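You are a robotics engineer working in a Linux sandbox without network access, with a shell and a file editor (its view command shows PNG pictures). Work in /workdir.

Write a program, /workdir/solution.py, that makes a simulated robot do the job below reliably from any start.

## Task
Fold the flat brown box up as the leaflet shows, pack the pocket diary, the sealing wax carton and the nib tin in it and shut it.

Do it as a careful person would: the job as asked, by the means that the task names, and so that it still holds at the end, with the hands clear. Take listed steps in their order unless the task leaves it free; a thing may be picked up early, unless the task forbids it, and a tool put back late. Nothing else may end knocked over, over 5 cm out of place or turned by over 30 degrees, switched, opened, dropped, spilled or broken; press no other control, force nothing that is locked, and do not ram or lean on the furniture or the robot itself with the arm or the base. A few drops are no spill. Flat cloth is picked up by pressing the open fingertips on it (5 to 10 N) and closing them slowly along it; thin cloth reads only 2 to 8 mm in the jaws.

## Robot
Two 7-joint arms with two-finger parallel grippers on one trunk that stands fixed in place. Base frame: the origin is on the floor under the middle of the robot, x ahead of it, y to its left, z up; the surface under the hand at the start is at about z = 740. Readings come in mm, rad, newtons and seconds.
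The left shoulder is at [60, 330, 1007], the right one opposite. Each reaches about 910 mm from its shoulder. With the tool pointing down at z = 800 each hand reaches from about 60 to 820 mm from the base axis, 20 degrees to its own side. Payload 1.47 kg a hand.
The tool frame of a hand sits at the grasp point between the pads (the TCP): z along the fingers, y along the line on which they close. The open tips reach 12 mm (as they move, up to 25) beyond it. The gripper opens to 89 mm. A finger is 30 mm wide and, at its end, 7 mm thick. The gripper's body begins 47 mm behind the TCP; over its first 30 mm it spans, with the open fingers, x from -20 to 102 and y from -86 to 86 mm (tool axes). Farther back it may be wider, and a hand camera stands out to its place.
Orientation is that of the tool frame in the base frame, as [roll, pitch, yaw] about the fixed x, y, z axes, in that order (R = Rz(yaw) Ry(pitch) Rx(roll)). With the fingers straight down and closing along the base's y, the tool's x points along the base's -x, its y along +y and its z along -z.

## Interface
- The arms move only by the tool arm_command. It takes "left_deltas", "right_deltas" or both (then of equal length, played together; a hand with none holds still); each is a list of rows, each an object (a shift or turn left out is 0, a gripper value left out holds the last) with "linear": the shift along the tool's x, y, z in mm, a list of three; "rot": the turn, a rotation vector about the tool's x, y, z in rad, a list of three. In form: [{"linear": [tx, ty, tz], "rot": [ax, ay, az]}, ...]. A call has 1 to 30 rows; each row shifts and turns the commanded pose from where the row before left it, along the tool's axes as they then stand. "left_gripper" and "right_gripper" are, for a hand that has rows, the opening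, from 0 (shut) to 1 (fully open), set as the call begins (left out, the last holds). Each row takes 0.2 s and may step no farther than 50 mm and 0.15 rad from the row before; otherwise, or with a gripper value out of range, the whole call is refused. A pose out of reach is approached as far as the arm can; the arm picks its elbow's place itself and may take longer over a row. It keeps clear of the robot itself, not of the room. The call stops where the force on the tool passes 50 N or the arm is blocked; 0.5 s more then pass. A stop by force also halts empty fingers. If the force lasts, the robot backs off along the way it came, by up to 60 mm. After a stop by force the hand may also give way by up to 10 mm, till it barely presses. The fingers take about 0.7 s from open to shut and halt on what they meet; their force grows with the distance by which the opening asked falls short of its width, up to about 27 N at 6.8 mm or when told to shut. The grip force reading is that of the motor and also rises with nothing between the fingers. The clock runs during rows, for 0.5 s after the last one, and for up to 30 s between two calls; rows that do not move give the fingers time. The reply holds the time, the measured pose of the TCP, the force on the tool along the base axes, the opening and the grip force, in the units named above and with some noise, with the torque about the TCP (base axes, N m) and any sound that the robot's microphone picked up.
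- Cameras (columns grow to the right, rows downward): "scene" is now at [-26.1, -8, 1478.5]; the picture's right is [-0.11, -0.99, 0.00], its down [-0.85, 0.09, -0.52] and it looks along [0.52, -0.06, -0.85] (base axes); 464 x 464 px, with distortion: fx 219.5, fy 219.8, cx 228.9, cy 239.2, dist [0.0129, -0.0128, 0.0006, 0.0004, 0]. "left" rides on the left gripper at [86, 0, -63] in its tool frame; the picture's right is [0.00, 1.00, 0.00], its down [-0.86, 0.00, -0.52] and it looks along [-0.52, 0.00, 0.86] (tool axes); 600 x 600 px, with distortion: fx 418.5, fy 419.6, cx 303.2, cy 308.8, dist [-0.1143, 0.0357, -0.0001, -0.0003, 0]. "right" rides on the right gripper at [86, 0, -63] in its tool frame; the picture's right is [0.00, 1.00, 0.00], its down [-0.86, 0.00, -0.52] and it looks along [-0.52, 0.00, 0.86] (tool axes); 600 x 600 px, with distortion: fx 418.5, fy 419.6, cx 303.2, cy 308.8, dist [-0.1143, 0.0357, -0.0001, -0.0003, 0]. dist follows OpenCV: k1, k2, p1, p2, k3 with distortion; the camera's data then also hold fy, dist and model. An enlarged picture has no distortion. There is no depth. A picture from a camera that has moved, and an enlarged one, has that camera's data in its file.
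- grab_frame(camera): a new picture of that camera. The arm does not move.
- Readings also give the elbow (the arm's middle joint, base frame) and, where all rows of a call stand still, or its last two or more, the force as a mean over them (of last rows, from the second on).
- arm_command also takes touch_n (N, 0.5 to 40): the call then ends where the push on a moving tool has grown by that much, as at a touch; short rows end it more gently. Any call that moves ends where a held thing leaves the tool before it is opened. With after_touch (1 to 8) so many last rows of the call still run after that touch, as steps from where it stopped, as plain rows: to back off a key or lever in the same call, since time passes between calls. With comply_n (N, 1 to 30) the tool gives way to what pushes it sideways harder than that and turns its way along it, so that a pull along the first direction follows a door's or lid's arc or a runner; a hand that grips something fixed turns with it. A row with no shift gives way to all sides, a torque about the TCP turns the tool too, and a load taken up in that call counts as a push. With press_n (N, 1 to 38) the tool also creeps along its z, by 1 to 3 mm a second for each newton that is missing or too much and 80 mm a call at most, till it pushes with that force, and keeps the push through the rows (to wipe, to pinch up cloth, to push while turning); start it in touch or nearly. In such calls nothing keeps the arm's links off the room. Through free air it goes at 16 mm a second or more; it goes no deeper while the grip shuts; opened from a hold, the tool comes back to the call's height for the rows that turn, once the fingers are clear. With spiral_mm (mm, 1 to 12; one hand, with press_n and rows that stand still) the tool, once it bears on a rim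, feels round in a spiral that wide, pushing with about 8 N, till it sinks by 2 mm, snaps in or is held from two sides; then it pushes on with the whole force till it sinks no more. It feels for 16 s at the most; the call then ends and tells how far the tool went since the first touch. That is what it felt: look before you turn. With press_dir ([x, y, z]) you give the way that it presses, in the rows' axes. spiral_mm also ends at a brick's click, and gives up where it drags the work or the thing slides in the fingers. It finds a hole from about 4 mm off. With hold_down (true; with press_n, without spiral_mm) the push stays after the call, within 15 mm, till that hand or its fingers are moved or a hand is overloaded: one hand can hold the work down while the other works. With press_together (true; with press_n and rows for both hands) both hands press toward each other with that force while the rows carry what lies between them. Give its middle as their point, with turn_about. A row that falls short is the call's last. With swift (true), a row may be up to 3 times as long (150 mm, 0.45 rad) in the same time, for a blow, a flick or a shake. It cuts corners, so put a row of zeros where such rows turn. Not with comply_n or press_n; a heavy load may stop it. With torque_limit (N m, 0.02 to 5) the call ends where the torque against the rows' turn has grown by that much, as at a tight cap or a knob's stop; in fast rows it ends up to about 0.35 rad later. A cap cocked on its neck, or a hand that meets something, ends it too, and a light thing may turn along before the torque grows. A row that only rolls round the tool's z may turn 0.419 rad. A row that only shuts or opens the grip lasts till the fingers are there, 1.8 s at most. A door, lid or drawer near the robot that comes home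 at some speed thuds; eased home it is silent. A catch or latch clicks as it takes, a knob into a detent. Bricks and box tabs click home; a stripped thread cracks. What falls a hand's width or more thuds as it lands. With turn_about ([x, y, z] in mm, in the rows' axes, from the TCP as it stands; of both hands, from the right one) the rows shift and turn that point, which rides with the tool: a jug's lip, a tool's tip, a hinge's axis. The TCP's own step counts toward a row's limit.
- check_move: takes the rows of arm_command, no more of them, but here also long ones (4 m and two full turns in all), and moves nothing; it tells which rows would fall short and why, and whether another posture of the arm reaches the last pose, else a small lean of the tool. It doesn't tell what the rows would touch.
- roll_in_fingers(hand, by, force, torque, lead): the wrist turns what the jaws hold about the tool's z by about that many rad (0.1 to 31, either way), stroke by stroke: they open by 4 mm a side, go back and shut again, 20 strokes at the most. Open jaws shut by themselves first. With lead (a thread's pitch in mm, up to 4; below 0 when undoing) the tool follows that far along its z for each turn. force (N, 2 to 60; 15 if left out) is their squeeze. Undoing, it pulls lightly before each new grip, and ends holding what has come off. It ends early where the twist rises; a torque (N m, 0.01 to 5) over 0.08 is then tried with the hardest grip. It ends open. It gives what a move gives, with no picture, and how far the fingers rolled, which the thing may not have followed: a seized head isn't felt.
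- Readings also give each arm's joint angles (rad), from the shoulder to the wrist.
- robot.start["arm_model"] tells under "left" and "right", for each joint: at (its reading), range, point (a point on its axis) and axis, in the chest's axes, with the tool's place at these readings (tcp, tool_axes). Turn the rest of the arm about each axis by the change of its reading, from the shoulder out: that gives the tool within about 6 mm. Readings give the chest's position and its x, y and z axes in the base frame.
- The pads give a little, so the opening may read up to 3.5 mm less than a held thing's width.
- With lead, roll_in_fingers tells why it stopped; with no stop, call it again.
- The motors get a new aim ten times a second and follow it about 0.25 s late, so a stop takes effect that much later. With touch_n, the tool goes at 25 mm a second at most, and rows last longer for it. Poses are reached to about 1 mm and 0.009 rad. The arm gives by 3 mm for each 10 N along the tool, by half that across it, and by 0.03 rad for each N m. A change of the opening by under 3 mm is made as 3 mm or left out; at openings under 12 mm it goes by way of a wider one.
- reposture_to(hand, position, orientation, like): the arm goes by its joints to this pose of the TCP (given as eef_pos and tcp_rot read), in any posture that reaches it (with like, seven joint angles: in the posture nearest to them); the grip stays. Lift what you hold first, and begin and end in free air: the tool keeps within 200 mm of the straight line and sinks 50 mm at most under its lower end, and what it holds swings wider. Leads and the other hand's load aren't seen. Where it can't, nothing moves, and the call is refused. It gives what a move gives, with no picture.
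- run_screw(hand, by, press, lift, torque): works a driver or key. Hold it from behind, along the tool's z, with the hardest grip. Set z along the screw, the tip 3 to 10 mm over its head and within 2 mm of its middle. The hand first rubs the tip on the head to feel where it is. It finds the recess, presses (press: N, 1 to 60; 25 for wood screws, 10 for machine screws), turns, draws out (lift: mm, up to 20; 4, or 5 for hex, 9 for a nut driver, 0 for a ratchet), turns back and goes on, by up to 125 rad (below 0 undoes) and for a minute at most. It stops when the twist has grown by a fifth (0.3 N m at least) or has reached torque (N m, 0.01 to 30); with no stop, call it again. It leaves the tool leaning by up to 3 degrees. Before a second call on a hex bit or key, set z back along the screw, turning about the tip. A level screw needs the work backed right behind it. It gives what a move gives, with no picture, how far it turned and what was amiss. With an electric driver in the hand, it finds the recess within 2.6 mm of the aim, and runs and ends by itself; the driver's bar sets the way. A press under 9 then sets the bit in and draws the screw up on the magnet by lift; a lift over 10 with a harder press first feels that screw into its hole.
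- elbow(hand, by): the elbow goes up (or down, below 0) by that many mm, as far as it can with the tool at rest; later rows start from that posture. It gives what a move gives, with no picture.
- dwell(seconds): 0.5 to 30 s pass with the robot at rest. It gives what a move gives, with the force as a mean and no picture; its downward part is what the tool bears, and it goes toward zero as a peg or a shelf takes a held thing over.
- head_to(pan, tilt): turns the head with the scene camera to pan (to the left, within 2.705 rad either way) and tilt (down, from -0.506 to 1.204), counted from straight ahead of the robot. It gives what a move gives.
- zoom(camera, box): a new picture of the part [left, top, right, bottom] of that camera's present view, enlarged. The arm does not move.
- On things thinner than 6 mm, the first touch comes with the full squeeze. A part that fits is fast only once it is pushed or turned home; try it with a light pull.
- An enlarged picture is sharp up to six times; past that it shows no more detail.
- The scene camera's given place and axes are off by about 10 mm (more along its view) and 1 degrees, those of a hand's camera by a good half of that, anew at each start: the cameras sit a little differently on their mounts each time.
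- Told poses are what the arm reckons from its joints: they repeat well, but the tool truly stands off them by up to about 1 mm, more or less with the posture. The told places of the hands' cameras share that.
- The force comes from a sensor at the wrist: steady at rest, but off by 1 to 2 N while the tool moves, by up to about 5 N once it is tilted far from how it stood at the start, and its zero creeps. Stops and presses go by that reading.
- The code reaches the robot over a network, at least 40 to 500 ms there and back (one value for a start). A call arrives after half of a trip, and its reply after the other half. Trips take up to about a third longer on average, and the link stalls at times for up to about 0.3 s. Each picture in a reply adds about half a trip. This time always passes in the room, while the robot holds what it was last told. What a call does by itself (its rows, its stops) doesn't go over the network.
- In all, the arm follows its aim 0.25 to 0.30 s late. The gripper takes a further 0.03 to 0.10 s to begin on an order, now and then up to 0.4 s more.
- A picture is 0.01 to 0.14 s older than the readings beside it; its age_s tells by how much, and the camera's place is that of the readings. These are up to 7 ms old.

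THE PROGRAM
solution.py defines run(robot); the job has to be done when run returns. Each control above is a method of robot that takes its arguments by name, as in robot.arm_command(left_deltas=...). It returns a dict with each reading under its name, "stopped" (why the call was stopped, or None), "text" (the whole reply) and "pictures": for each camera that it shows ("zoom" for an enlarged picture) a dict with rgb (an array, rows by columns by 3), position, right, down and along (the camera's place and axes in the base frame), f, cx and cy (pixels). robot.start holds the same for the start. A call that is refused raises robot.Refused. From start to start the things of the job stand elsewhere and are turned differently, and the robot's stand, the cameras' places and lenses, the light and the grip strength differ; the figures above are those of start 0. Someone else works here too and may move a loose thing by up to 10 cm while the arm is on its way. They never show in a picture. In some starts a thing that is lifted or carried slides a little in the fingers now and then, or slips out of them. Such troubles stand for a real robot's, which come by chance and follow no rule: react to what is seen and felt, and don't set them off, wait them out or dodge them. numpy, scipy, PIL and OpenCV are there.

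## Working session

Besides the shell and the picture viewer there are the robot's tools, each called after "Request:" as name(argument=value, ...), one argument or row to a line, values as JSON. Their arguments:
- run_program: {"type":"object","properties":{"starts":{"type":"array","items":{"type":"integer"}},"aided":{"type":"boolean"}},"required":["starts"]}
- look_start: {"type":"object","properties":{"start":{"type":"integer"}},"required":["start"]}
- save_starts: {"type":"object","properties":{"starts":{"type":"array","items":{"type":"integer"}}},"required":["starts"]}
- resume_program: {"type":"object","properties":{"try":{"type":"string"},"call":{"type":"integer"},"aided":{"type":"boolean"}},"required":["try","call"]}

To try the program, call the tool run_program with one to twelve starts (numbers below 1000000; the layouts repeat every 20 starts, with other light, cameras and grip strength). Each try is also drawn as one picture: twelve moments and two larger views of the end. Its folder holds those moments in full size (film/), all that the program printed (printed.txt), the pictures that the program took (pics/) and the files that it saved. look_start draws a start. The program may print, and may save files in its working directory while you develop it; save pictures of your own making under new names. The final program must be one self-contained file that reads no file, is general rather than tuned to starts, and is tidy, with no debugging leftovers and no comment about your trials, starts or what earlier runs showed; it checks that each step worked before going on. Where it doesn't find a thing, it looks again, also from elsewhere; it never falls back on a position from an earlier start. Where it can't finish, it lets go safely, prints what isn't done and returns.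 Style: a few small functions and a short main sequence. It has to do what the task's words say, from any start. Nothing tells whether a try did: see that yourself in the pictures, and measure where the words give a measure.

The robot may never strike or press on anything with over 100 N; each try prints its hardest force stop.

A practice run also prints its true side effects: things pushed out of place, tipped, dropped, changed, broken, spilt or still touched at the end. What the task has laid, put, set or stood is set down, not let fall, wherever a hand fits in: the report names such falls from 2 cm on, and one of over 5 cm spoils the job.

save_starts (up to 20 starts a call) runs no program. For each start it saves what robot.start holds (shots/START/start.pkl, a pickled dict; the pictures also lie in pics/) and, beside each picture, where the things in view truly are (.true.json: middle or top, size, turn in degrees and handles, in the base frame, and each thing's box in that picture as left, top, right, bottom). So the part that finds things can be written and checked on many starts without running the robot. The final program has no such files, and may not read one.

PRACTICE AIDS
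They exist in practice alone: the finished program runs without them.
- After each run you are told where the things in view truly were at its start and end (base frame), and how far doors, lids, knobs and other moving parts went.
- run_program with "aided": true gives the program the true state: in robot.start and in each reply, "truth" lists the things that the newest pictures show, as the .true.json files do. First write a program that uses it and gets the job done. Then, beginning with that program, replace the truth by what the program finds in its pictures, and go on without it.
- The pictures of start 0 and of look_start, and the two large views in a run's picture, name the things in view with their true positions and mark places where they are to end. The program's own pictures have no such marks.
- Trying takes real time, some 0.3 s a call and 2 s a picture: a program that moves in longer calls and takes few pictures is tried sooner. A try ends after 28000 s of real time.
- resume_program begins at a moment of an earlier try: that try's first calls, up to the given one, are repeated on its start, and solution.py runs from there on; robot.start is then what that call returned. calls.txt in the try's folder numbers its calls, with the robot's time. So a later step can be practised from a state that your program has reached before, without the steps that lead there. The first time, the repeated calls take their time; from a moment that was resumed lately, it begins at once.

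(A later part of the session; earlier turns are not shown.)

```bash
cd /workdir && cat p3_eyes.py; cat dev.py; cat mk; cat mkfinal
```

```text
# ---------------------------------------------------------------- the box's shape

def mirrored(*half):
    return [*half, *[(-x, y) for x, y in half[::-1]]]


def pair(name, parent, way, crease, *outline):
    return {f"{SIDE[s]} {name}": (parent.format(SIDE[s]), (s * way[0], way[1]), crease, [(s * x, y) for x, y in outline])
            for s in SIDE}


# name: (the panel it hangs on, the way it lies from its crease, that crease's place, its outline in the flat blank)
PANELS = {
    "front wall": ("floor", (0, 1), 96.5, mirrored((93.5, 95), (93.5, 141))),
    "wall top": ("front wall", (0, 1), 139.5, mirrored((90, 139.5), (90, 146.5))),
    "inner wall": ("wall top", (0, 1), 146.5,
                   mirrored((89.5, 146.5), (86.5, 189.5), (70, 189.5), (68, 192.5), (35, 192.5), (33, 189.5))),
    "back wall": ("floor", (0, -1), 96.5, mirrored((92.5, -95), (92.5, -141.5))),
    "lid": ("back wall", (0, -1), 140, mirrored((88, -140), (88, -324.5))),
    "flap": ("lid", (0, -1), 323, mirrored((82, -323), (71, -358))),
    **pair("wing", "lid", (1, 0), 87, (87, -144), (100, -151), (113, -166), (122.5, -183), (122.5, -303), (87, -318)),
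    **pair("side", "floor", (1, 0), 91.5, (90, -94), (135.5, -94), (135.5, 94), (90, 94)),
    **pair("front ear", "{} side", (0, 1), 93.3, (96, 93), (133.5, 93), (133.5, 133), (124, 151), (96, 151)),
    **pair("back ear", "{} side", (0, -1), 93.3, (96, -93), (133.5, -93), (133.5, -123), (123.5, -143.5), (96, -143.5)),
}


def dotted(outline):
    """Dots along an outline, on the card's lower face and on its upper one."""
    dots = [dot for a, b in zip(outline, np.roll(outline, -1, 0))
            for dot in np.linspace(a, b, int(np.hypot(*(b - a)) / 5) + 1, endpoint=False)]
    return np.array([[(*dot, z) for z in (0, 3)] for dot in dots])


RIMS = [dotted(mirrored((91.5, -96.5), (91.5, 96.5))), *[dotted(panel[3]) for panel in PANELS.values()]]


def shape(state):
    """The panels' rims in the base frame, for a state: x, y, yaw and the angle of each crease."""
    frames = {"floor": (spin(state[2]), np.array([*state[:2], TABLE]))}
    for (name, (parent, (x, y), crease, _)), angle in zip(PANELS.items(), state[3:]):
        axes, origin = frames[parent]
        hinge, bend = np.array([x * crease, y * crease, 1.5]), turn((y, -x, 0), angle)
        frames[name] = axes @ bend, origin + axes @ (hinge - bend @ hinge)
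    return [rim @ axes.T + origin for rim, (axes, origin) in zip(RIMS, frames.values())]


# ---------------------------------------------------------------- pictures

def sample(image, pixels):
    return cv2.remap(image, np.float32(pixels), None, cv2.INTER_LINEAR)


def level(z, cell, x=(100, 900), y=(-800, 700)):
    """A grid of points on a level plane."""
    x, y = np.mgrid[x[0]:x[1]:cell, y[0]:y[1]:cell]
    return np.dstack([x, y, np.full(x.shape, z)])


def blobs(mask, grid):
    """The middle, length, width and heading of each patch of a mask that lies on a grid."""
    for rim in cv2.findContours(np.uint8(mask), cv2.RETR_EXTERNAL, cv2.CHAIN_APPROX_SIMPLE)[0]:
        middle, size, heading = cv2.minAreaRect(np.float32(grid[rim[:, 0, 1], rim[:, 0, 0], :2]))
        yield np.array(middle), max(size), min(size), heading + 90 * (size[1] > size[0])


class Camera:
    """How a camera truly sits (a shift and a tilt, with how large they may be), and the table's colour in it."""

    def __init__(self, slack):
        self.mount, self.slack, self.table = np.zeros(6), np.repeat([slack, slack / 10], 3), None


class View:
    """A picture without its distortion. `hue` holds log(R/G) and log(G/B) less the table's;
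    `card` is 1 on card, -1 on the table and 0 on anything else."""

    def __init__(self, picture, camera):
        self.camera, self.position = camera, np.array(picture["position"])
        self.axes = np.array([picture["right"], picture["down"], picture["along"]])
        self.focal = np.array([picture["f"], picture.get("fy", picture["f"])])
        self.centre = np.array([picture["cx"], picture["cy"]])
        self.grain = 1.15 * (self.position[2] - TABLE) / picture["f"]
        lens = np.c_[np.diag([*self.focal, 0])[:, :2], [*self.centre, 1]]
        rgb = cv2.undistort(np.float32(picture["rgb"]), lens, np.array(picture.get("dist", np.zeros(5)), float))
        red, self.light, blue = np.moveaxis(cv2.GaussianBlur(rgb, (0, 0), 0.7) + 4, 2, 0)
        hue = np.log(np.dstack([red / self.light, self.light / blue]))
        if camera.table is None:
            pixels = self.project(level(TABLE, 5, (300, 700), (-400, 300)))
            light = sample(self.light * (red < 250), pixels)
            camera.table = np.median(sample(hue, pixels)[light > np.percentile(light, 85)], axis=0)
        self.hue = hue - camera.table
        warmth, tint = self.hue.sum(2), self.hue[..., 0] - self.hue[..., 1]
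        other = (warmth < -0.1) | (warmth > 0.85) | (abs(tint) > 0.3) | (self.light < 60) & (warmth < 0.25)
        other = cv2.morphologyEx(np.uint8(other & (red < 255)), cv2.MORPH_OPEN, np.ones((3, 3)))
        self.card = np.clip((warmth - 0.19) / 0.1, -1, 1) * (1 - other)

    def project(self, points):
        local = (points - self.position) @ (turn(self.camera.mount[3:], 1) @ self.axes).T + self.camera.mount[:3]
        return local[..., :2] / np.maximum(local[..., 2:], 20) * self.focal + self.centre

    def cover(self, rims):
        mask = np.zeros(self.card.shape, np.float32)
        for rim in rims:
            for face in np.int32(16 * self.project(rim)).swapaxes(0, 1):
                cv2.fillPoly(mask, [face.copy()], 1, shift=4)
        return mask

    def edges(self, rims, reach):
        """Pairs the outer edge of the rims with that of the card: the dots, their normals and where they belong."""
        dots = [self.project(rim) for rim in rims]
        along = np.vstack([np.roll(d[:, 0], -1, 0) - np.roll(d[:, 0], 1, 0) for d in dots]).repeat(2, 0)
        normal = along[:, ::-1] * [1, -1] / (np.hypot(*along.T)[:, None] + 1e-9)
        dots = np.vstack(dots).reshape(-1, 2)
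        outward = sample(self.cover(rims), dots[:, None] + normal[:, None] * [[-2], [2]]) @ [1, -1]
        normal *= np.sign(outward)[:, None]
        index = np.arange(len(dots))
        outer = (abs(outward) > 0.8) & (((dots - dots[index ^ 1]) * normal).sum(1) > 0)
        steps = np.arange(-reach - 4, reach + 4.1, 0.25)
        total = sample(self.card, dots[:, None] + normal[:, None] * steps[:, None]).cumsum(1)
        best = total[:, 16:-16].argmax(1) + 16
        found = outer & (total[index, best] - np.maximum(total[index, best - 16], total[index, best + 16]) > 8)
        return found, normal[found], (dots + normal * (steps[best, None] + 0.125))[found]

    def spot(self, name):
        """The middle and heading of a thing, if a patch of its colour and size shows."""
        length, width, height, _, colour = THINGS[name]
        grid = level(TABLE + height, 1)
        mask = np.uint8(colour(*np.moveaxis(sample(self.hue, self.project(grid)), 2, 0)))
        mask = cv2.morphologyEx(cv2.medianBlur(mask, 3), cv2.MORPH_CLOSE, np.ones((7, 7)))
        fits = [(abs(long - length - 4) + abs(wide - width - 4), (*middle, heading))
                for middle, long, wide, heading in blobs(mask, grid)
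                if -12 < long - length < 22 and -8 < wide - width < 20]
        return np.array(min(fits)[1]) if fits else None


# ---------------------------------------------------------------- fitting the shape to pictures

def overlap(views, state):
    """Square millimetres of card, less those of table, that the shape covers."""
    rims = shape(state)
    return sum(np.vdot(view.card, view.cover(rims)) * view.grain ** 2 for view in views)


def agrees(views, state):
    rims = shape(state)
    return overlap(views, state) > 0.85 * sum(np.vdot(abs(v.card), v.cover(rims)) * v.grain ** 2 for v in views) > 15000


def climb(views, state):
    """Shifts and turns the shape onto the card."""
    best = overlap(views, state)
    for step in (32, 16, 8, 4):
        moves = [sign * step * np.eye(len(state))[k] / (1, 1, 3)[k] for k in range(3) for sign in (1, -1)]
        while max(scores := [overlap(views, state + move) for move in moves]) > best:
            state, best = state + moves[np.argmax(scores)], max(scores)
    return state


def scan(views, state, creases):
    """Tries each of the creases through its range, with a slight liking for the angle it is thought to have."""
    for k in [k for k, name in enumerate(PANELS, 3) if name in creases]:
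        tries = [np.r_[state[:k], angle, state[k + 1:]] for angle in (state[k], *range(0, 101, 5))]
        state = max(tries, key=lambda other: overlap(views, other) - 5 * abs(other[k] - state[k]))
    return state


def refine(views, state, creases=(), cameras=()):
    """Fits the box's place, these creases and these cameras' mounts to the card's edges."""
    guess = np.concatenate([state, np.zeros(6 * len(cameras))])
    slack = np.concatenate([[30, 30, 10], [6 * (name in creases) for name in PANELS], *[c.slack for c in cameras]])

    def apply(change):
        values = guess.copy()
        values[slack > 0] += change * slack[slack > 0]
        for camera, mount in zip(cameras, values[len(state):].reshape(-1, 6)):
            camera.mount = mount
        return values[:len(state)]

    def misfit(change, pairs):
        dots = np.vstack(shape(apply(change))).reshape(-1, 3)
        gaps = [((view.project(dots[found]) - goal) * normal).sum(1) * view.grain
                for view, (found, normal, goal) in zip(views, pairs)]
        return np.r_[np.arcsinh(np.concatenate(gaps) / 0.8) / 3, change]

    change = np.zeros(np.count_nonzero(slack))
    for reach in (20, 20, 8, 4) if cameras else (10, 6, 3):
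        pairs = [view.edges(shape(apply(change)), reach) for view in views]
        change = least_squares(misfit, change, args=(pairs,), max_nfev=8).x
    return apply(change)


class Box:
    """Where the box is and how far each of its creases is folded, as the cameras see it."""

    def __init__(self, robot):
        self.robot, self.wide, self.home = robot, None, None
        self.cameras = {"scene": Camera(10), RIGHT: Camera(6), LEFT: Camera(6)}
        self.state = np.zeros(3 + len(PANELS))

    def fold(self, name):
        return self.state[3 + list(PANELS).index(name)]

    def at(self, x, y, z, yaw=0, lean=(0, 0), width=None):
        """The hand's pose for a point of the box frame; with a width, the tip of the tool's +y pad goes there."""
        axes = spin(self.state[2])
        angles = np.r_[yaw + self.state[2], axes[:2, :2] @ lean]
        pad = [0, 0, 0] if width is None else [0, width / 2, np.sqrt(55 ** 2 - (width / 2 - 8.9) ** 2) - 54.3]
        return np.r_[[*self.state[:2], TABLE] + axes @ [x, y, z] - attitude(*angles) @ pad, angles]

    def local(self, point):
        return spin(-self.state[2])[:2, :2] @ (point[:2] - self.state[:2])

    def grab(self, camera):
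        return View(self.robot.grab_frame(camera=camera)["pictures"][camera], self.cameras[camera])

    def enlarge(self, point):
        """The scene camera's view of the table about a point."""
        half, size = 300 / self.wide.grain, np.array(self.wide.card.shape[::-1])
        middle = np.clip(self.wide.project(np.array([*point[:2], TABLE + 30])), half, size - half)
        reply = self.robot.zoom(camera="scene", box=[int(edge) for edge in (*middle - half, *middle + half)])
        return View(reply["pictures"]["zoom"], self.cameras["scene"])

    def views(self):
        return [self.enlarge(self.at(0, -80, 0)), self.grab(RIGHT), self.grab(LEFT)]

    def locate(self):
        """Searches the whole table for the box, turning the head if need be."""
        grid = level(TABLE, 5)
        for pan in (-0.1, -0.45, 0.3):
            self.robot.head_to(pan=pan, tilt=1.0)
            self.wide = self.grab("scene")
            mask = cv2.morphologyEx(np.uint8(sample(self.wide.card, self.wide.project(grid)) > 0.7),
                                    cv2.MORPH_OPEN, np.ones((9, 9)))
            starts = [np.r_[middle + spin(yaw)[:2, :2] @ [0, 70], yaw, self.state[3:]]
                      for middle, long, wide, heading in blobs(mask, grid) if long > 150 and wide > 120
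                      for yaw in (np.array([heading - 90, heading + 90]) + 180) % 360 - 180]
            fits = [climb([self.wide], start) for start in starts]
            fits = [fit for fit in fits if self.wide.edges(shape(fit), 3)[0].sum() > 100]
            if fits:
                self.state = max(fits, key=lambda fit: overlap([self.wide], fit))
                return
        raise Trouble("the box is not to be seen")

    def calibrate(self, more=()):
        """Fits the cameras' mounts along with the box's place."""
        views = [*self.views(), *more]
        self.state = refine(views, climb(views, self.state), cameras=list(self.cameras.values()))

    def look(self, folds=()):
        """Measures the box anew, with the creases that should by now have the given angles."""
        self.state[3:] = [dict(folds).get(name, self.fold(name)) for name in PANELS]
        for again in (False, True):
            if again:
                self.locate()
            views = self.views()
            self.state = climb(views, scan(views, climb(views, self.state), folds))
            self.state = refine(views, self.state, [*folds, *["back wall"] * bool(self.fold("back wall") > 5)])
            if agrees(views, self.state):
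                return
        raise Trouble("the box does not look as it should")

    def check_unmoved(self):
        views = self.views()
        now = climb(views, self.state)
        if max(abs(now - self.state) * np.r_[1, 1, 2, 0 * now[3:]]) > 7 and \
                overlap(views, now) > overlap(views, self.state) + 1500:
            raise Trouble("the box has been moved")

    def work_place(self):
        """The place nearest to the arms' best reach where the table has room for the blank and the fingers."""
        grid, view = level(TABLE, 5), self.wide
        pixels = view.project(grid)
        light, warmth = sample(view.light, pixels), sample(view.hue.sum(2), pixels)
        blank = cv2.dilate(sample(view.cover(shape(self.state)), pixels), np.ones((5, 5))) > 0.5
        taken = ~blank & ((light < 0.62 * np.percentile(light, 85)) | (abs(warmth) > 0.3))
        x, y = abs(np.mgrid[-250:251:5, -250:251:5][0]), np.mgrid[-250:251:5, -250:251:5][1]
        room = (x <= 160) & (abs(y) <= 160) | (x <= 100) & (y <= 205) | (x <= 25) & (y <= 225)
        cost = 30 * cv2.filter2D(np.float32(taken), -1, np.float32(room)) + np.hypot(*(grid[..., :2] - BEST_REACH).T).T
        return grid[np.unravel_index(cost.argmin(), cost.shape)][:2]





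# ================= development harness =================
import json, sys, time
def log(*a):
    with open('log.txt','a') as f: print(*a,file=f)
np.set_printoptions(precision=1,suppress=True,linewidth=200)
SH={'left side':'far side','right side':'near side','front wall':'front wall','wall top':'wall top','inner wall':'inner wall','back wall':'back wall','lid':'lid','lid flap':'flap','left lid wing':'far wing','right lid wing':'near wing','left front ear':'far front ear','right front ear':'near front ear','left back ear':'far back ear','right back ear':'near back ear'}
AB={'far side':'Sf','near side':'Sn','front wall':'F','wall top':'T','inner wall':'I','back wall':'B','lid':'L','flap':'Fl','far wing':'Wf','near wing':'Wn','far front ear':'Eff','near front ear':'Efn','far back ear':'Ebf','near back ear':'Ebn'}
G={'n':0,'T':{},'t':0,'box':None}
class Proxy:
    def __init__(s,r): s.r=r; s.start=r.start; s.Refused=r.Refused
    def __getattr__(s,k):
        def call(**a):
            q=getattr(s.r,k)(**a); G['n']+=1; G['t']=q.get('t',G['t'])
            if k in('zoom','grab_frame'): G['T'].update({t['name']:t for t in q.get('truth',[])})
            return q
        return call
def truth():
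    T=G['T']
    if 'flat brown box' not in T: return None,{}
    b=T['flat brown box']; yaw=b['yaw']%360-180
    return np.array([*b['centre'][:2],yaw]),{SH[n[15:]]:t['now'] for n,t in T.items() if 'now' in t}
def report(tag,box,folds=()):
    p,f=truth(); st=box.state
    log(tag,f"c{G['n']} t{G['t']:.0f}",st[:3],'' if p is None else f'err{st[:3]-p}',*[f"{AB[k]}={box.fold(k):.0f}"+(f"/{f[k]:.0f}" if k in f else '') for k in PANELS if k in folds])
def wrap(name):
    old=getattr(Box,name)
    def new(box,*a):
        G['T']={}; G['box']=box
        try: return old(box,*a)
        finally: report(name.upper() if name!='check_unmoved' else '  check',box,a[0] if a and name=='look' else ())
    setattr(Box,name,new)
for n in('look','locate','calibrate','check_unmoved'): wrap(n)
_spot=View.spot
def spot(v,name):
    p=_spot(v,name); t=G['T'].get(name); e=''
    if t and p is not None: d=p-[*t['centre'][:2],t['yaw']]; d[2]=(d[2]+90)%180-90; e=f"err{d} z{t['centre'][2]:.0f}"
    log(f"  spot c{G['n']}",name,v.position,p,e); return p
View.spot=spot
_play=Arms.play
def play(self,paths,widths,step=40,**o):
    f=sys._getframe(1)
    while f.f_code.co_name in('move','grip','grasp','play','touch','pin','lift','hover'): f=f.f_back
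    try: return _play(self,paths,widths,step,**o)
    finally:
        b=G['box']; st=b.state if b else np.zeros(3); R=spin(st[2]); s=''
        for h in paths:
            p=self.pose(h,self.aim[h][3]); e=p-self.aim[h]
            s+=f" {h[0].upper()}{R.T@(p[:3]-[*st[:2],TABLE])}F{R.T@self.force(h)}w{self.width(h)}"+(f' ERR{e}' if np.abs(e).max()>3 else '')
        snd=[l for l in self.last['text'].split('\n') if l.strip() and not l.startswith(('left','right','chest','head','t:')) and 'of its own' not in l and 'stopped: no' not in l and 'joints allow' not in l and 'changed by as much' not in l]
        log(f"  {f.f_code.co_name}:{f.f_lineno}{s}",*snd)
Arms.play=play
_repose=Arms.repose
def repose(self,h):
    q=self.last[h+'_joint angles']; _repose(self,h); log('  repose',h,q,'->',self.last[h+'_joint angles'],self.last['stopped'])
Arms.repose=repose
_print=print
def print(*a,**k):
    _print(*a,**k)
    if not k: log('PRINT',*a)
_carry=carry_out
def carry_out(arms,box,step,arguments,folds):
    i=[p[1:3] for p in ALL].index((step,arguments))
    log(f"STEP {i} {step.__name__}{arguments} c{G['n']}")
    with open('states.txt','a') as f: _print(json.dumps(dict(step=i,call=G['n'],state=box.state.round(2).tolist(),home=box.home.tolist(),cams={k:[c.mount.round(3).tolist(),c.table.round(4).tolist()] for k,c in box.cameras.items()})),file=f)
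    _carry(arms,box,step,arguments,folds)
_prepare=prepare
def prepare(arms,box):
    if not RESUME: _prepare(arms,box); log('HOME',box.home); return
    G['box']=box; G['n']=RESUME['call']; box.state=np.array(RESUME['state']); box.home=np.array(RESUME['home'])
    for k,(m,t) in RESUME['cams'].items(): box.cameras[k].mount=np.array(m); box.cameras[k].table=np.float32(t)
    box.wide=box.grab('scene')
    if 'before' in globals(): before(arms,box)
_run=run
ALL=list(PLAN)
def run(robot):
    PLAN[:]=ALL[RESUME['step'] if RESUME else 0:LAST+1]
    if RESUME and 't' in robot.start and 'left_eef_pos' in robot.start: _run(Proxy(robot))
    else:
        p=Proxy(robot)
        if RESUME: p.start=robot.dwell(seconds=0.5)
        _run(p)
#!/bin/bash
# ./mk [LAST [RUN STEP [extra.py]]]
cd /workdir; cat p1_head.py p2_arms.py p3_eyes.py p4_steps.py p5_main.py dev.py $4 > solution.py; echo "LAST=${1:-99}" >> solution.py
if [ -n "$2" ]; then L=$(grep "\"step\": $3," runs/$2/states.txt | head -1); echo "RESUME=$L" >> solution.py; echo $L | cut -c1-30; else echo "RESUME=None" >> solution.py; fi
python3 -c "import solution"
#!/bin/bash
cd /workdir; cat p1_head.py p2_arms.py p3_eyes.py p4_steps.py p5_main.py > solution.py; python3 -c "import solution"; wc -l solution.py
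```

```bash
cd /workdir && ls runs | tail -25; for r in runs/042_*; do echo == $r; grep -n "repose\|PRINT" $r/log.txt | cut -c1-170; done
```

```text
039_start13
039_start2
039_start6
040_start0
040_start13
040_start2
040_start6
041_start21
041_start23
041_start25
041_start27
041_start30
041_start33
041_start34
041_start38
042_start22
042_start24
042_start28
042_start29
042_start31
042_start32
042_start35
042_start36
042_start38
042_start6
== runs/042_start22
1:  repose right [1.663, -0.763, -1.031, 2.084, -0.635, 1.525, -2.323] -> [-1.091, 0.513, 1.56, 1.658, -0.517, 1.494, 0.517] None
2:  repose left [0.773, -0.305, -0.131, 2.077, -0.04, 1.368, -2.487] -> [-0.422, 0.56, 1.286, 1.475, -0.534, 1.504, 0.853] None
55:  repose right [-1.082, 0.386, 1.454, 1.67, -0.382, 1.433, 0.415] -> [-1.098, 0.517, 1.566, 1.662, -0.513, 1.487, 0.51] None
75:  repose left [-0.37, 0.485, 1.168, 1.484, -0.445, 1.463, 0.799] -> [-0.426, 0.553, 1.283, 1.48, -0.531, 1.496, 0.85] None
126:  repose right [-1.086, 0.386, 1.463, 1.672, -0.389, 1.436, 0.419] -> [-1.094, 0.513, 1.564, 1.662, -0.518, 1.489, 0.511] None
127:  repose left [-0.339, 0.45, 1.107, 1.489, -0.403, 1.452, 0.777] -> [-0.422, 0.557, 1.286, 1.477, -0.534, 1.503, 0.857] None
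205:  repose left [-0.288, 0.408, 1.019, 1.491, -0.349, 1.436, 0.745] -> [-0.422, 0.56, 1.29, 1.477, -0.541, 1.506, 0.855] None
225:  repose right [-1.079, 0.398, 1.464, 1.667, -0.398, 1.443, 0.429] -> [-1.093, 0.504, 1.553, 1.66, -0.504, 1.485, 0.503] None
296:  repose right [-1.056, 0.297, 1.374, 1.686, -0.3, 1.401, 0.354] -> [-1.091, 0.517, 1.562, 1.656, -0.518, 1.494, 0.511] None
315:  repose left [-0.393, 0.483, 1.196, 1.497, -0.454, 1.463, 0.81] -> [-0.426, 0.546, 1.279, 1.482, -0.525, 1.494, 0.852] None
379:  repose left [-0.223, 0.358, 0.911, 1.506, -0.284, 1.412, 0.702] -> [-0.419, 0.559, 1.281, 1.471, -0.532, 1.506, 0.855] None
381:PRINT The box is folded, packed and shut.
== runs/042_start24
1:  repose right [1.112, -0.197, -0.599, 2.11, -0.119, 1.197, -2.576] -> [-1.103, 0.515, 1.571, 1.665, -0.515, 1.485, 0.513] None
2:  repose left [0.646, -0.391, -0.265, 2.089, -0.101, 1.433, -2.728] -> [-0.429, 0.56, 1.292, 1.48, -0.534, 1.501, 0.857] None
21:  repose right [-1.061, 0.312, 1.386, 1.679, -0.309, 1.408, 0.368] -> [-1.091, 0.513, 1.559, 1.658, -0.513, 1.491, 0.51] None
65:  repose left [-0.386, 0.492, 1.19, 1.487, -0.457, 1.466, 0.808] -> [-0.431, 0.557, 1.293, 1.484, -0.536, 1.499, 0.855] None
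116:  repose right [-1.08, 0.356, 1.438, 1.677, -0.358, 1.421, 0.407] -> [-1.093, 0.517, 1.564, 1.656, -0.517, 1.494, 0.51] None
117:  repose left [-0.288, 0.394, 1.007, 1.499, -0.332, 1.429, 0.728] -> [-0.428, 0.562, 1.293, 1.478, -0.536, 1.503, 0.855] None
138:  repose right [-2.056, -0.148, 2.119, 1.691, 0.127, 1.368, 0.047] -> [-1.096, 0.517, 1.564, 1.662, -0.518, 1.487, 0.513] None
196:  repose left [-0.281, 0.387, 0.991, 1.506, -0.325, 1.421, 0.724] -> [-0.428, 0.56, 1.292, 1.48, -0.538, 1.499, 0.859] None
216:  repose right [-1.075, 0.401, 1.464, 1.665, -0.407, 1.445, 0.436] -> [-1.091, 0.517, 1.562, 1.66, -0.522, 1.492, 0.518] None
287:  repose right [-1.093, 0.405, 1.48, 1.67, -0.403, 1.443, 0.429] -> [-1.096, 0.517, 1.566, 1.66, -0.515, 1.491, 0.508] None
304:  repose left [-0.375, 0.45, 1.147, 1.504, -0.407, 1.443, 0.778] -> [-0.433, 0.56, 1.297, 1.482, -0.538, 1.497, 0.857] None
368:  repose left [-0.22, 0.368, 0.913, 1.494, -0.293, 1.422, 0.705] -> [-0.422, 0.56, 1.288, 1.477, -0.539, 1.503, 0.86] None
370:PRINT The box is folded, packed and shut.
== runs/042_start28
1:  repose right [0.595, -0.112, -0.079, 1.976, -0.009, 1.276, -2.623] -> [-1.1, 0.515, 1.569, 1.663, -0.52, 1.487, 0.517] None
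2:  repose left [0.92, -0.668, -0.517, 2.199, -0.309, 1.546, -2.632] -> [-0.428, 0.56, 1.292, 1.478, -0.538, 1.503, 0.862] None
21:  repose right [-1.051, 0.316, 1.381, 1.674, -0.316, 1.414, 0.368] -> [-1.091, 0.517, 1.562, 1.658, -0.518, 1.492, 0.513] None
65:  repose left [-0.372, 0.468, 1.155, 1.492, -0.429, 1.457, 0.794] -> [-0.419, 0.543, 1.269, 1.482, -0.52, 1.492, 0.85] None
96:  repose left [-0.386, 0.49, 1.194, 1.485, -0.456, 1.477, 0.815] -> [-0.421, 0.559, 1.288, 1.475, -0.538, 1.506, 0.86] None
117:  repose right [-1.07, 0.351, 1.422, 1.672, -0.351, 1.428, 0.401] -> [-1.093, 0.515, 1.562, 1.658, -0.518, 1.491, 0.513] None
118:  repose left [-0.309, 0.414, 1.045, 1.494, -0.358, 1.436, 0.747] -> [-0.424, 0.559, 1.29, 1.477, -0.538, 1.506, 0.857] None
139:  repose right [-2.138, -0.14, 2.208, 1.686, 0.117, 1.374, 0.054] -> [-1.093, 0.518, 1.564, 1.66, -0.522, 1.492, 0.518] None
196:  repose left [-0.265, 0.396, 0.981, 1.492, -0.326, 1.429, 0.726] -> [-0.426, 0.562, 1.293, 1.477, -0.539, 1.506, 0.859] None
216:  repose right [-1.084, 0.407, 1.475, 1.669, -0.405, 1.443, 0.435] -> [-1.094, 0.511, 1.56, 1.66, -0.51, 1.487, 0.51] None
287:  repose right [-1.948, -0.188, 1.984, 1.688, 0.176, 1.381, 0.009] -> [-1.091, 0.515, 1.56, 1.658, -0.517, 1.492, 0.511] None
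323:  repose left [-0.487, 0.735, 1.508, 1.473, -0.735, 1.597, 0.974] -> [-0.424, 0.557, 1.288, 1.478, -0.538, 1.503, 0.859] None
343:  repose left [-0.478, 0.803, 1.567, 1.454, -0.801, 1.648, 1.009] -> [-0.426, 0.557, 1.288, 1.478, -0.534, 1.501, 0.855] None
369:  repose left [-0.213, 0.368, 0.904, 1.491, -0.288, 1.426, 0.703] -> [-0.431, 0.56, 1.297, 1.48, -0.539, 1.503, 0.86] None
371:PRINT The box is folded, packed and shut.
== runs/042_start29
1:  repose right [0.45, -0.075, 0.075, 2.028, 0.005, 1.19, -2.618] -> [-1.096, 0.517, 1.564, 1.66, -0.517, 1.489, 0.515] None
2:  repose left [-1.461, 0.499, 1.792, 1.962, -0.501, 1.33, -2.651] -> [-0.424, 0.555, 1.285, 1.478, -0.529, 1.501, 0.853] None
21:  repose right [-1.049, 0.307, 1.372, 1.676, -0.302, 1.412, 0.36] -> [-1.093, 0.517, 1.564, 1.658, -0.515, 1.491, 0.51] None
80:  repose left [-0.379, 0.475, 1.175, 1.492, -0.445, 1.464, 0.806] -> [-0.428, 0.559, 1.295, 1.48, -0.539, 1.503, 0.862] None
116:  repose right [-1.07, 0.339, 1.415, 1.676, -0.342, 1.419, 0.389] -> [-1.089, 0.506, 1.553, 1.656, -0.508, 1.489, 0.506] None
117:  repose left [-0.309, 0.4, 1.04, 1.506, -0.356, 1.429, 0.75] -> [-0.422, 0.562, 1.293, 1.475, -0.543, 1.508, 0.857] None
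138:  repose right [-2.162, -0.138, 2.238, 1.686, 0.113, 1.368, 0.054] -> [-1.096, 0.518, 1.566, 1.662, -0.52, 1.491, 0.515] None
195:  repose left [-0.271, 0.396, 0.983, 1.492, -0.319, 1.431, 0.724] -> [-0.426, 0.562, 1.293, 1.475, -0.539, 1.506, 0.859] None
215:  repose right [-1.093, 0.41, 1.485, 1.672, -0.414, 1.442, 0.443] -> [-1.103, 0.508, 1.567, 1.667, -0.511, 1.482, 0.511] None
286:  repose right [-1.944, -0.194, 1.976, 1.688, 0.18, 1.374, 0.003] -> [-1.096, 0.517, 1.566, 1.658, -0.518, 1.492, 0.517] None
303:  repose left [-0.337, 0.429, 1.091, 1.496, -0.382, 1.443, 0.763] -> [-0.424, 0.559, 1.288, 1.477, -0.538, 1.503, 0.859] None
367:  repose left [-0.176, 0.344, 0.85, 1.499, -0.264, 1.415, 0.688] -> [-0.422, 0.56, 1.288, 1.473, -0.538, 1.506, 0.86] None
369:PRINT The box is folded, packed and shut.
== runs/042_start31
1:  repose right [-0.405, 0.377, 0.829, 1.665, -0.291, 1.229, -2.653] -> [-1.093, 0.515, 1.56, 1.658, -0.513, 1.491, 0.517] None
2:  repose left [0.674, -0.339, -0.272, 2.169, -0.093, 1.3, -2.702] -> [-0.456, 0.642, 1.395, 1.468, -0.634, 1.548, 0.913] None
21:  repose right [-1.869, -0.265, 1.854, 1.669, 0.255, 1.405, -0.049] -> [-1.082, 0.518, 1.555, 1.655, -0.522, 1.496, 0.52] None
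80:  repose left [-0.375, 0.499, 1.185, 1.478, -0.463, 1.473, 0.812] -> [-0.422, 0.562, 1.288, 1.473, -0.539, 1.506, 0.859] None
116:  repose right [-1.075, 0.394, 1.457, 1.663, -0.393, 1.443, 0.428] -> [-1.098, 0.503, 1.557, 1.663, -0.504, 1.482, 0.508] None
117:  repose left [-0.311, 0.431, 1.061, 1.48, -0.379, 1.454, 0.759] -> [-0.421, 0.56, 1.288, 1.475, -0.539, 1.506, 0.864] None
138:  repose right [-2.096, -0.154, 2.155, 1.679, 0.134, 1.381, 0.038] -> [-1.086, 0.518, 1.559, 1.655, -0.518, 1.494, 0.517] None
197:  repose left [-0.302, 0.407, 1.026, 1.501, -0.344, 1.424, 0.733] -> [-0.421, 0.56, 1.286, 1.475, -0.538, 1.503, 0.855] None
217:  repose right [-1.11, 0.398, 1.496, 1.681, -0.403, 1.435, 0.435] -> [-1.091, 0.506, 1.552, 1.66, -0.506, 1.487, 0.504] None
288:  repose right [-1.888, -0.237, 1.888, 1.677, 0.234, 1.393, -0.031] -> [-1.1, 0.515, 1.566, 1.66, -0.513, 1.491, 0.513] None
305:  repose left [-0.389, 0.494, 1.194, 1.487, -0.459, 1.471, 0.81] -> [-0.426, 0.562, 1.292, 1.477, -0.538, 1.504, 0.86] None
344:  repose left [-0.354, 0.459, 1.129, 1.487, -0.408, 1.457, 0.778] -> [-0.422, 0.56, 1.288, 1.473, -0.532, 1.504, 0.855] None
370:  repose left [-0.192, 0.363, 0.878, 1.491, -0.278, 1.417, 0.702] -> [-0.422, 0.56, 1.288, 1.473, -0.536, 1.506, 0.855] None
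372:PRINT The box is folded, packed and shut.
== runs/042_start32
1:  repose right [0.473, -0.087, 0.049, 1.979, 0.005, 1.25, -2.62] -> [-1.098, 0.517, 1.567, 1.662, -0.515, 1.491, 0.515] None
2:  repose left [1.096, -0.744, -0.613, 2.196, -0.401, 1.59, -2.532] -> [-0.424, 0.564, 1.293, 1.475, -0.541, 1.508, 0.857] None
21:  repose right [-1.073, 0.398, 1.456, 1.663, -0.396, 1.447, 0.431] -> [-1.098, 0.504, 1.559, 1.663, -0.508, 1.482, 0.511] None
80:  repose left [-0.365, 0.487, 1.162, 1.478, -0.442, 1.475, 0.794] -> [-0.426, 0.559, 1.292, 1.477, -0.538, 1.503, 0.86] None
92:PRINT Letting go and looking again: an arm does not get where it should
95:  repose left [0.831, 0.901, -0.953, 0.771, -2.265, -1.646, 3.056] -> [-0.426, 0.562, 1.293, 1.477, -0.541, 1.506, 0.859] None
96:PRINT Stopped: an arm does not get where it should. Not done: raise the far side; fold the front ears in; fold the back ears in; crease the front wall; roll the front 
== runs/042_start35
1:  repose right [1.405, -0.529, -0.838, 2.143, -0.391, 1.386, -2.424] -> [-1.103, 0.522, 1.574, 1.663, -0.52, 1.489, 0.517] None
2:  repose left [1.059, -0.356, -0.377, 2.068, -0.131, 1.408, -2.417] -> [-0.424, 0.562, 1.292, 1.475, -0.541, 1.508, 0.86] None
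21:  repose right [-1.042, 0.29, 1.351, 1.677, -0.284, 1.403, 0.344] -> [-1.089, 0.518, 1.56, 1.656, -0.52, 1.494, 0.517] None
65:  repose left [-0.379, 0.478, 1.173, 1.492, -0.442, 1.461, 0.799] -> [-0.424, 0.552, 1.285, 1.48, -0.529, 1.497, 0.852] None
116:  repose right [-1.077, 0.379, 1.449, 1.669, -0.38, 1.436, 0.414] -> [-1.091, 0.511, 1.56, 1.66, -0.513, 1.491, 0.51] None
117:  repose left [-0.3, 0.431, 1.052, 1.482, -0.379, 1.449, 0.761] -> [-0.417, 0.559, 1.283, 1.473, -0.536, 1.506, 0.859] None
138:  repose right [-2.073, -0.157, 2.135, 1.684, 0.138, 1.375, 0.04] -> [-1.089, 0.517, 1.56, 1.658, -0.518, 1.492, 0.515] None
196:  repose left [-0.19, 0.36, 0.874, 1.491, -0.279, 1.421, 0.695] -> [-0.422, 0.559, 1.286, 1.475, -0.532, 1.504, 0.853] None
266:  repose right [-1.086, 0.375, 1.456, 1.676, -0.374, 1.428, 0.414] -> [-1.096, 0.503, 1.557, 1.662, -0.506, 1.484, 0.506] None
287:  repose right [-1.885, -0.248, 1.876, 1.674, 0.248, 1.401, -0.044] -> [-1.096, 0.515, 1.566, 1.66, -0.517, 1.489, 0.515] None
304:  repose left [-0.384, 0.496, 1.189, 1.482, -0.454, 1.473, 0.812] -> [-0.424, 0.56, 1.286, 1.475, -0.532, 1.504, 0.852] None
343:  repose left [-0.382, 0.494, 1.185, 1.48, -0.452, 1.47, 0.805] -> [-0.426, 0.559, 1.288, 1.477, -0.532, 1.503, 0.857] None
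369:  repose left [-0.187, 0.342, 0.86, 1.51, -0.262, 1.405, 0.691] -> [-0.422, 0.559, 1.286, 1.477, -0.536, 1.503, 0.86] None
371:PRINT The box is folded, packed and shut.
== runs/042_start36
1:  repose right [0.51, -0.093, 0.005, 2.049, 0.0, 1.183, -2.627] -> [-1.093, 0.515, 1.562, 1.658, -0.517, 1.492, 0.513] None
2:  repose left [0.578, -0.576, -0.293, 2.25, -0.159, 1.45, -2.793] -> [-0.424, 0.56, 1.292, 1.477, -0.541, 1.504, 0.859] None
27:  repose left [-0.394, 0.49, 1.197, 1.489, -0.452, 1.466, 0.805] -> [-0.424, 0.555, 1.288, 1.478, -0.536, 1.501, 0.855] None
32:  repose right [-1.876, -0.265, 1.855, 1.67, 0.262, 1.401, -0.058] -> [-1.091, 0.518, 1.56, 1.656, -0.517, 1.492, 0.515] None
91:  repose left [-0.382, 0.48, 1.176, 1.492, -0.442, 1.463, 0.799] -> [-0.426, 0.557, 1.288, 1.48, -0.532, 1.499, 0.855] None
127:  repose right [-1.086, 0.407, 1.478, 1.669, -0.41, 1.443, 0.442] -> [-1.1, 0.51, 1.566, 1.665, -0.515, 1.485, 0.517] None
128:  repose left [-0.295, 0.398, 1.023, 1.501, -0.346, 1.433, 0.747] -> [-0.421, 0.559, 1.286, 1.473, -0.538, 1.506, 0.857] None
149:  repose right [-2.073, -0.15, 2.133, 1.688, 0.138, 1.374, 0.035] -> [-1.098, 0.517, 1.566, 1.662, -0.515, 1.489, 0.513] None
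206:  repose left [-0.305, 0.41, 1.037, 1.501, -0.354, 1.429, 0.745] -> [-0.424, 0.562, 1.29, 1.473, -0.534, 1.506, 0.857] None
226:  repose right [-1.082, 0.393, 1.466, 1.669, -0.396, 1.442, 0.429] -> [-1.089, 0.511, 1.557, 1.658, -0.513, 1.491, 0.511] None
315:  repose left [-0.346, 0.456, 1.119, 1.484, -0.408, 1.459, 0.778] -> [-0.415, 0.548, 1.272, 1.475, -0.522, 1.503, 0.85] None
379:  repose left [-0.089, 0.318, 0.731, 1.503, -0.211, 1.405, 0.651] -> [-0.421, 0.562, 1.288, 1.471, -0.538, 1.506, 0.857] None
381:PRINT The box is folded, packed and shut.
== runs/042_start38
1:  repose right [1.492, -0.834, -0.946, 2.22, -0.646, 1.51, -2.353] -> [-1.098, 0.517, 1.566, 1.662, -0.515, 1.489, 0.518] None
2:  repose left [0.56, -0.108, -0.045, 1.977, -0.005, 1.274, -2.627] -> [-0.419, 0.56, 1.285, 1.473, -0.536, 1.504, 0.859] None
64:  repose left [-0.379, 0.487, 1.18, 1.487, -0.45, 1.466, 0.805] -> [-0.424, 0.553, 1.283, 1.48, -0.531, 1.497, 0.853] None
95:  repose right [-1.086, 0.386, 1.463, 1.674, -0.386, 1.436, 0.422] -> [-1.094, 0.517, 1.564, 1.66, -0.517, 1.491, 0.513] None
96:  repose left [-0.379, 0.497, 1.185, 1.477, -0.457, 1.475, 0.81] -> [-0.419, 0.546, 1.269, 1.478, -0.517, 1.497, 0.848] None
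137:  repose left [-0.358, 0.469, 1.147, 1.489, -0.431, 1.456, 0.792] -> [-0.431, 0.559, 1.295, 1.482, -0.539, 1.501, 0.853] None
206:  repose left [-0.281, 0.414, 1.018, 1.482, -0.354, 1.443, 0.744] -> [-0.426, 0.56, 1.292, 1.478, -0.541, 1.504, 0.86] None
226:  repose right [-1.093, 0.407, 1.484, 1.674, -0.412, 1.443, 0.436] -> [-1.094, 0.51, 1.56, 1.662, -0.513, 1.487, 0.51] None
297:  repose right [-1.052, 0.305, 1.377, 1.681, -0.305, 1.408, 0.37] -> [-1.091, 0.517, 1.562, 1.656, -0.518, 1.494, 0.513] None
298:  repose left [-0.379, 0.492, 1.18, 1.48, -0.45, 1.47, 0.801] -> [-0.428, 0.56, 1.292, 1.477, -0.534, 1.503, 0.853] None
353:  repose left [-0.349, 0.452, 1.115, 1.492, -0.405, 1.447, 0.777] -> [-0.424, 0.559, 1.288, 1.477, -0.536, 1.501, 0.859] None
379:  repose left [-0.265, 0.393, 0.981, 1.492, -0.326, 1.429, 0.726] -> [-0.417, 0.56, 1.285, 1.471, -0.538, 1.506, 0.857] None
381:PRINT The box is folded, packed and shut.
== runs/042_start6
1:  repose right [0.656, -0.127, 0.068, 1.911, 0.009, 1.356, -2.419] -> [-1.1, 0.517, 1.569, 1.663, -0.518, 1.489, 0.511] None
2:  repose left [1.051, -0.7, -0.768, 2.133, -0.464, 1.557, -2.721] -> [-0.422, 0.562, 1.286, 1.473, -0.534, 1.506, 0.852] None
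17:  repose right [-1.079, 0.377, 1.45, 1.672, -0.379, 1.431, 0.419] -> [-1.098, 0.517, 1.569, 1.663, -0.52, 1.489, 0.517] None
22:  repose right [-1.077, 0.386, 1.45, 1.669, -0.386, 1.436, 0.419] -> [-1.096, 0.506, 1.56, 1.662, -0.51, 1.485, 0.51] None
28:  repose left [-0.375, 0.511, 1.197, 1.468, -0.475, 1.491, 0.815] -> [-0.431, 0.559, 1.293, 1.48, -0.536, 1.499, 0.855] None
82:  repose left [-0.37, 0.487, 1.169, 1.48, -0.45, 1.471, 0.803] -> [-0.422, 0.56, 1.288, 1.473, -0.538, 1.506, 0.857] None
118:  repose right [-1.058, 0.335, 1.398, 1.674, -0.333, 1.419, 0.384] -> [-1.093, 0.518, 1.564, 1.658, -0.518, 1.494, 0.515] None
119:  repose left [-0.297, 0.431, 1.044, 1.475, -0.365, 1.452, 0.757] -> [-0.421, 0.559, 1.288, 1.477, -0.539, 1.504, 0.855] None
140:  repose right [-2.108, -0.141, 2.175, 1.693, 0.119, 1.367, 0.056] -> [-1.1, 0.515, 1.566, 1.663, -0.515, 1.487, 0.517] None
197:  repose left [-0.283, 0.387, 0.995, 1.508, -0.323, 1.419, 0.731] -> [-0.414, 0.559, 1.278, 1.468, -0.534, 1.51, 0.85] None
217:  repose right [-1.082, 0.396, 1.468, 1.669, -0.4, 1.442, 0.431] -> [-1.094, 0.51, 1.56, 1.662, -0.515, 1.487, 0.51] None
288:  repose right [-1.923, -0.208, 1.946, 1.681, 0.197, 1.386, -0.007] -> [-1.094, 0.515, 1.564, 1.66, -0.518, 1.491, 0.515] None
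305:  repose left [-0.349, 0.452, 1.119, 1.487, -0.405, 1.456, 0.773] -> [-0.422, 0.564, 1.29, 1.471, -0.539, 1.508, 0.857] None
344:  repose left [-0.478, 0.737, 1.504, 1.464, -0.735, 1.602, 0.976] -> [-0.429, 0.56, 1.293, 1.48, -0.536, 1.501, 0.853] None
370:  repose left [-0.208, 0.377, 0.913, 1.484, -0.304, 1.429, 0.71] -> [-0.428, 0.559, 1.292, 1.482, -0.536, 1.497, 0.859] None
372:PRINT The box is folded, packed and shut.
```

```bash
cd /workdir && for r in runs/042_*; do echo == $r; grep -n "ERR" $r/log.txt | grep "crease_back\|face_lid\|take_side\|drag_box\|leave_side\|raise_back" | cut -c1-200; done
```

```text
== runs/042_start22
== runs/042_start24
208:  crease_back:663 L[-92.4 -63.   97. ]F[ 2.   3.8 -0.4]w3.2 ERR[-0.9  4.7  0.7 -0.4  0.  -0.8]
== runs/042_start28
== runs/042_start29
207:  crease_back:663 L[-91.2 -64.6  95.2]F[ 0.9  3.8 -1.2]w2.9 ERR[ 0.2  3.1 -1.1  0.2 -0.  -0.8]
== runs/042_start31
213:  crease_back:667 L[-92.4  -1.2  27.5]F[ 0.6 -0.6  1.2]w3.2 ERR[-0.8 -1.2  3.5  0.3 -0.2  0.2]
214:  leave_side:592 L[-92.7  -0.6  27.6]F[ 0.5 -0.2  0.7]w44.6 ERR[-1.2 -0.7  3.6  0.4 -0.1  0. ]
== runs/042_start32
== runs/042_start35
== runs/042_start36
218:  crease_back:663 L[-90.2 -63.   96.1]F[1.6 5.8 1.9]w3.2 ERR[ 1.3  4.8 -0.2  0.1 -0.2 -1.2]
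== runs/042_start38
218:  crease_back:663 L[-92.6 -63.1  94.1]F[ 2.5  2.3 -4.5]w3.1 ERR[-1.2  4.6 -2.3 -0.   0.1  0.9]
== runs/042_start6
```

```bash
cd /workdir && sed -n 60,100p runs/042_start32/log.txt | cut -c1-220; echo; sed -n 195,216p runs/042_start31/log.txt | cut -c1-220; ls runs/042_start32; sed -n 100,150p runs/042_start32/calls.txt | cut -c1-200
```

```text
  crease_side:543 L[-106.6  -18.6   52.7]F[0.  0.2 0. ]w60.0
  crease_side:544 L[-115.6  -17.6   82.8]F[-0.3  0.4  0. ]w60.0
  crease_side:545 R[102.6 -20.1  11.6]F[-0.3  0.  -0.6]w0.0
  crease_side:545 R[102.7 -20.1  50.7]F[-1.   0.5 -0.3]w0.0
  park:188 R[  81.2 -117.9  289.9]F[ 0.   0.4 -0.2]w0.0 L[ 85.6 201.9 279.9]F[-0.2  0.   0.1]w0.0
LOOK c91 t147 [ 470.9 -147.5    4.7] err[-1.1 -0.5 -0.3] Sf=15/16
STEP 3 fold_side(-1,) c91
  fold_side:553 L[-125.2  -19.1   70. ]F[0. 0. 0.]w44.8 R[ 44.9 -19.8  73.1]F[-0.5 -0.2 -0.7]w0.0
  check c95 t153 [ 470.9 -147.5    4.7] err[-1.1 -0.5 -0.3]
  hold_down:498 R[ 44.7 -19.8  14.9]F[-0.3  0.1 -0.1]w0.0
  hold_down:498 R[ 44.7 -20.1   4.2]F[-0.3 -0.4  0.7]w0.0
  hold_down:498 R[ 44.8 -19.8   3.2]F[-5.  -3.5 13.1]w0.0
  hold_down:498 R[ 45.  -19.6   3. ]F[-6.3 -5.5 20.7]w0.0
  check c102 t162 [ 470.9 -147.5    4.7] err[-2.1 -1.5 -0.3]
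  fold_side:555 L[-125.5  -19.4    4.1]F[-0.2  0.5  4.2]w45.2
  fold_side:556 L[-44.7 -20.9  18.8]F[-6.3  4.7  9.9]w46.7 ERR[-5.6 -1.4  4.8 -0.3  0.9  0.1]
  fold_side:559 L[-94.6 -18.9  80.3]F[-0.1  0.4 -0.4]w44.8
  fold_side:560 R[ 44.9 -19.6  11.3]F[-0.2 -0.3 -0.7]w0.0
  fold_side:560 R[ 45.1 -20.2  50.2]F[-0.1  0.2 -0.7]w0.0
  park:188 R[  79.9 -120.   289.9]F[ 0.1 -0.4 -1.4]w0.0 L[ 85.4 201.  278.8]F[-0.1 -0.2 -0.1]w0.0
  repose left [-0.365, 0.487, 1.162, 1.478, -0.442, 1.475, 0.794] -> [-0.426, 0.559, 1.292, 1.477, -0.538, 1.503, 0.86] None
LOOK c113 t203 [ 472.5 -147.4    5.3] err[-1.5 -1.4  0.3] Sn=82
STEP 4 fold_side(1,) c113
  drag_box:598 L[-92.4   0.6  93.6]F[-0.3  0.3  0.2]w39.9
  check c117 t210 [ 472.5 -147.4    5.3] err[-1.5 -1.4  0.3]
  take_side:586 L[-93.2   0.8  24.1]F[-0.1  0.5  0.3]w39.9
  take_side:587 L[-93.2   0.9  24.1]F[ 0.1  0.8 -0.1]w2.7
  check c122 t216 [ 472.5 -147.4    5.3] err[ 0.5 -1.4  0.3]
  drag_box:601 L[-92.5  -0.2  24.8]F[-0.3  0.3  0.2]w2.7
  leave_side:592 L[-92.4  -0.2  24.8]F[0.  0.3 0. ]w44.8
  leave_side:593 L[-93.2   1.   93.9]F[0.  0.2 0.1]w44.8
  park:188 R[  95.5 -110.6  289.6]F[-0.7  0.1 -0.6]w0.0 L[ 37.8 167.5 248.6]F[-0.3  0.4  0.2]w0.0
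PRINT Letting go and looking again: an arm does not get where it should
  let_go:184 L[ 36.4 169.8 257. ]F[-0.2  0.2 -0.2]w0.0
  park:188 R[  95.6 -110.5  289.6]F[-0.3  0.1 -0.4]w0.0 L[ 36.7 171.9 257.3]F[-0.2  0.1  0. ]w0.0
  repose left [0.831, 0.901, -0.953, 0.771, -2.265, -1.646, 3.056] -> [-0.426, 0.562, 1.293, 1.477, -0.541, 1.506, 0.859] None
PRINT Stopped: an arm does not get where it should. Not done: raise the far side; fold the front ears in; fold the back ears in; crease the front wall; roll the front wall over and lock it; crease the back wall; raise th

  leave_side:593 R[ 91.2 -34.   92.7]F[ 0.3 -0.1  0.4]w44.6
  park:188 R[ 142.7 -111.9  290.4]F[ 0.1 -0.2  0.4]w0.0 L[143.1 208.6 278. ]F[ 0.3 -0.2  0.6]w0.0
  repose left [-0.302, 0.407, 1.026, 1.501, -0.344, 1.424, 0.733] -> [-0.421, 0.56, 1.286, 1.475, -0.538, 1.503, 0.855] None
LOOK c268 t539 [ 410.2 -156.3    3.6] err[ 0.2 -2.3 -0.4] F=85/89 T=85/92 I=93/87 Sn=91 Sf=90/90 Efn=90 Eff=90/90
STEP 9 crease_back() c268
  crease_back:660 L[-92.6  -1.4  95.6]F[ 0.3 -0.   0.5]w40.0 R[   9.4 -109.9   81.8]F[ 0.4 -0.3  0.8]w0.0
  check c272 t547 [ 410.2 -156.3    3.6] err[ 0.2 -2.3 -0.4]
  hold_down:498 R[  10.5 -109.    23.7]F[ 0.4 -0.1  0.8]w0.0
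  hold_down:498 R[  10.  -109.2   11.5]F[ 0.5 -0.3  1.3]w0.0
  hold_down:498 R[   9.9 -109.4   11.1]F[-4.5 -2.2 19.6]w0.0
  check c278 t555 [ 410.2 -156.3    3.6] err[ 0.2 -2.3 -0.4]
  take_side:586 L[-93.2  -0.8  25.3]F[ 0.2 -0.2  0.6]w40.0
  take_side:587 L[-92.1  -0.8  25.6]F[ 0.2 -0.4  0.6]w3.2
  check c283 t561 [ 410.2 -156.3    3.6] err[ 0.2 -2.3 -0.4]
  crease_back:663 L[-92.4 -66.8  96.2]F[-0.   3.  -2.7]w2.9
  crease_back:665 L[-91.4 -19.4  64.2]F[ 2.3 -2.9 -6.8]w3.2
  crease_back:666 R[   9.1 -124.4   23.6]F[ 0.6 -0.4  0.8]w0.0
  crease_back:666 R[   6.5 -159.9  142.2]F[ 0.6 -0.1  0.8]w0.0
  crease_back:667 L[-92.4  -1.2  27.5]F[ 0.6 -0.6  1.2]w3.2 ERR[-0.8 -1.2  3.5  0.3 -0.2  0.2]
  leave_side:592 L[-92.7  -0.6  27.6]F[ 0.5 -0.2  0.7]w44.6 ERR[-1.2 -0.7  3.6  0.4 -0.1  0. ]
  leave_side:593 L[-92.5  -1.6  96.1]F[0.2 0.1 0.2]w44.6
  park:188 R[ 141.8 -112.7  290.8]F[ 0.4 -0.3  0.5]w0.0 L[142.4 207.3 281.6]F[ 0.2 -0.3  0.6]w0.0
calls.txt
film
film.png
log.txt
pics
printed.txt
solution.py
states.txt
100 161.8 s zoom
101 162.1 s grab_frame
102 162.6 s grab_frame
103 164.8 s arm_command
104 170.8 s arm_command
105 191.5 s dwell
106 194.5 s arm_command
107 196.7 s arm_command
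108 197.6 s arm_command
109 202.2 s arm_command
110 203.3 s reposture_to
111 203.5 s zoom
112 203.8 s grab_frame
113 204.3 s grab_frame
114 210.2 s arm_command
115 210.5 s zoom
116 210.9 s grab_frame
117 211.2 s grab_frame
118 214.2 s arm_command
119 215.8 s arm_command
120 216.0 s zoom
121 216.4 s grab_frame
122 216.8 s grab_frame
123 218.2 s arm_command
124 219.8 s arm_command
125 221.7 s arm_command
126 226.1 s arm_command
127 227.3 s arm_command
128 228.5 s arm_command
129 233.6 s reposture_to
```

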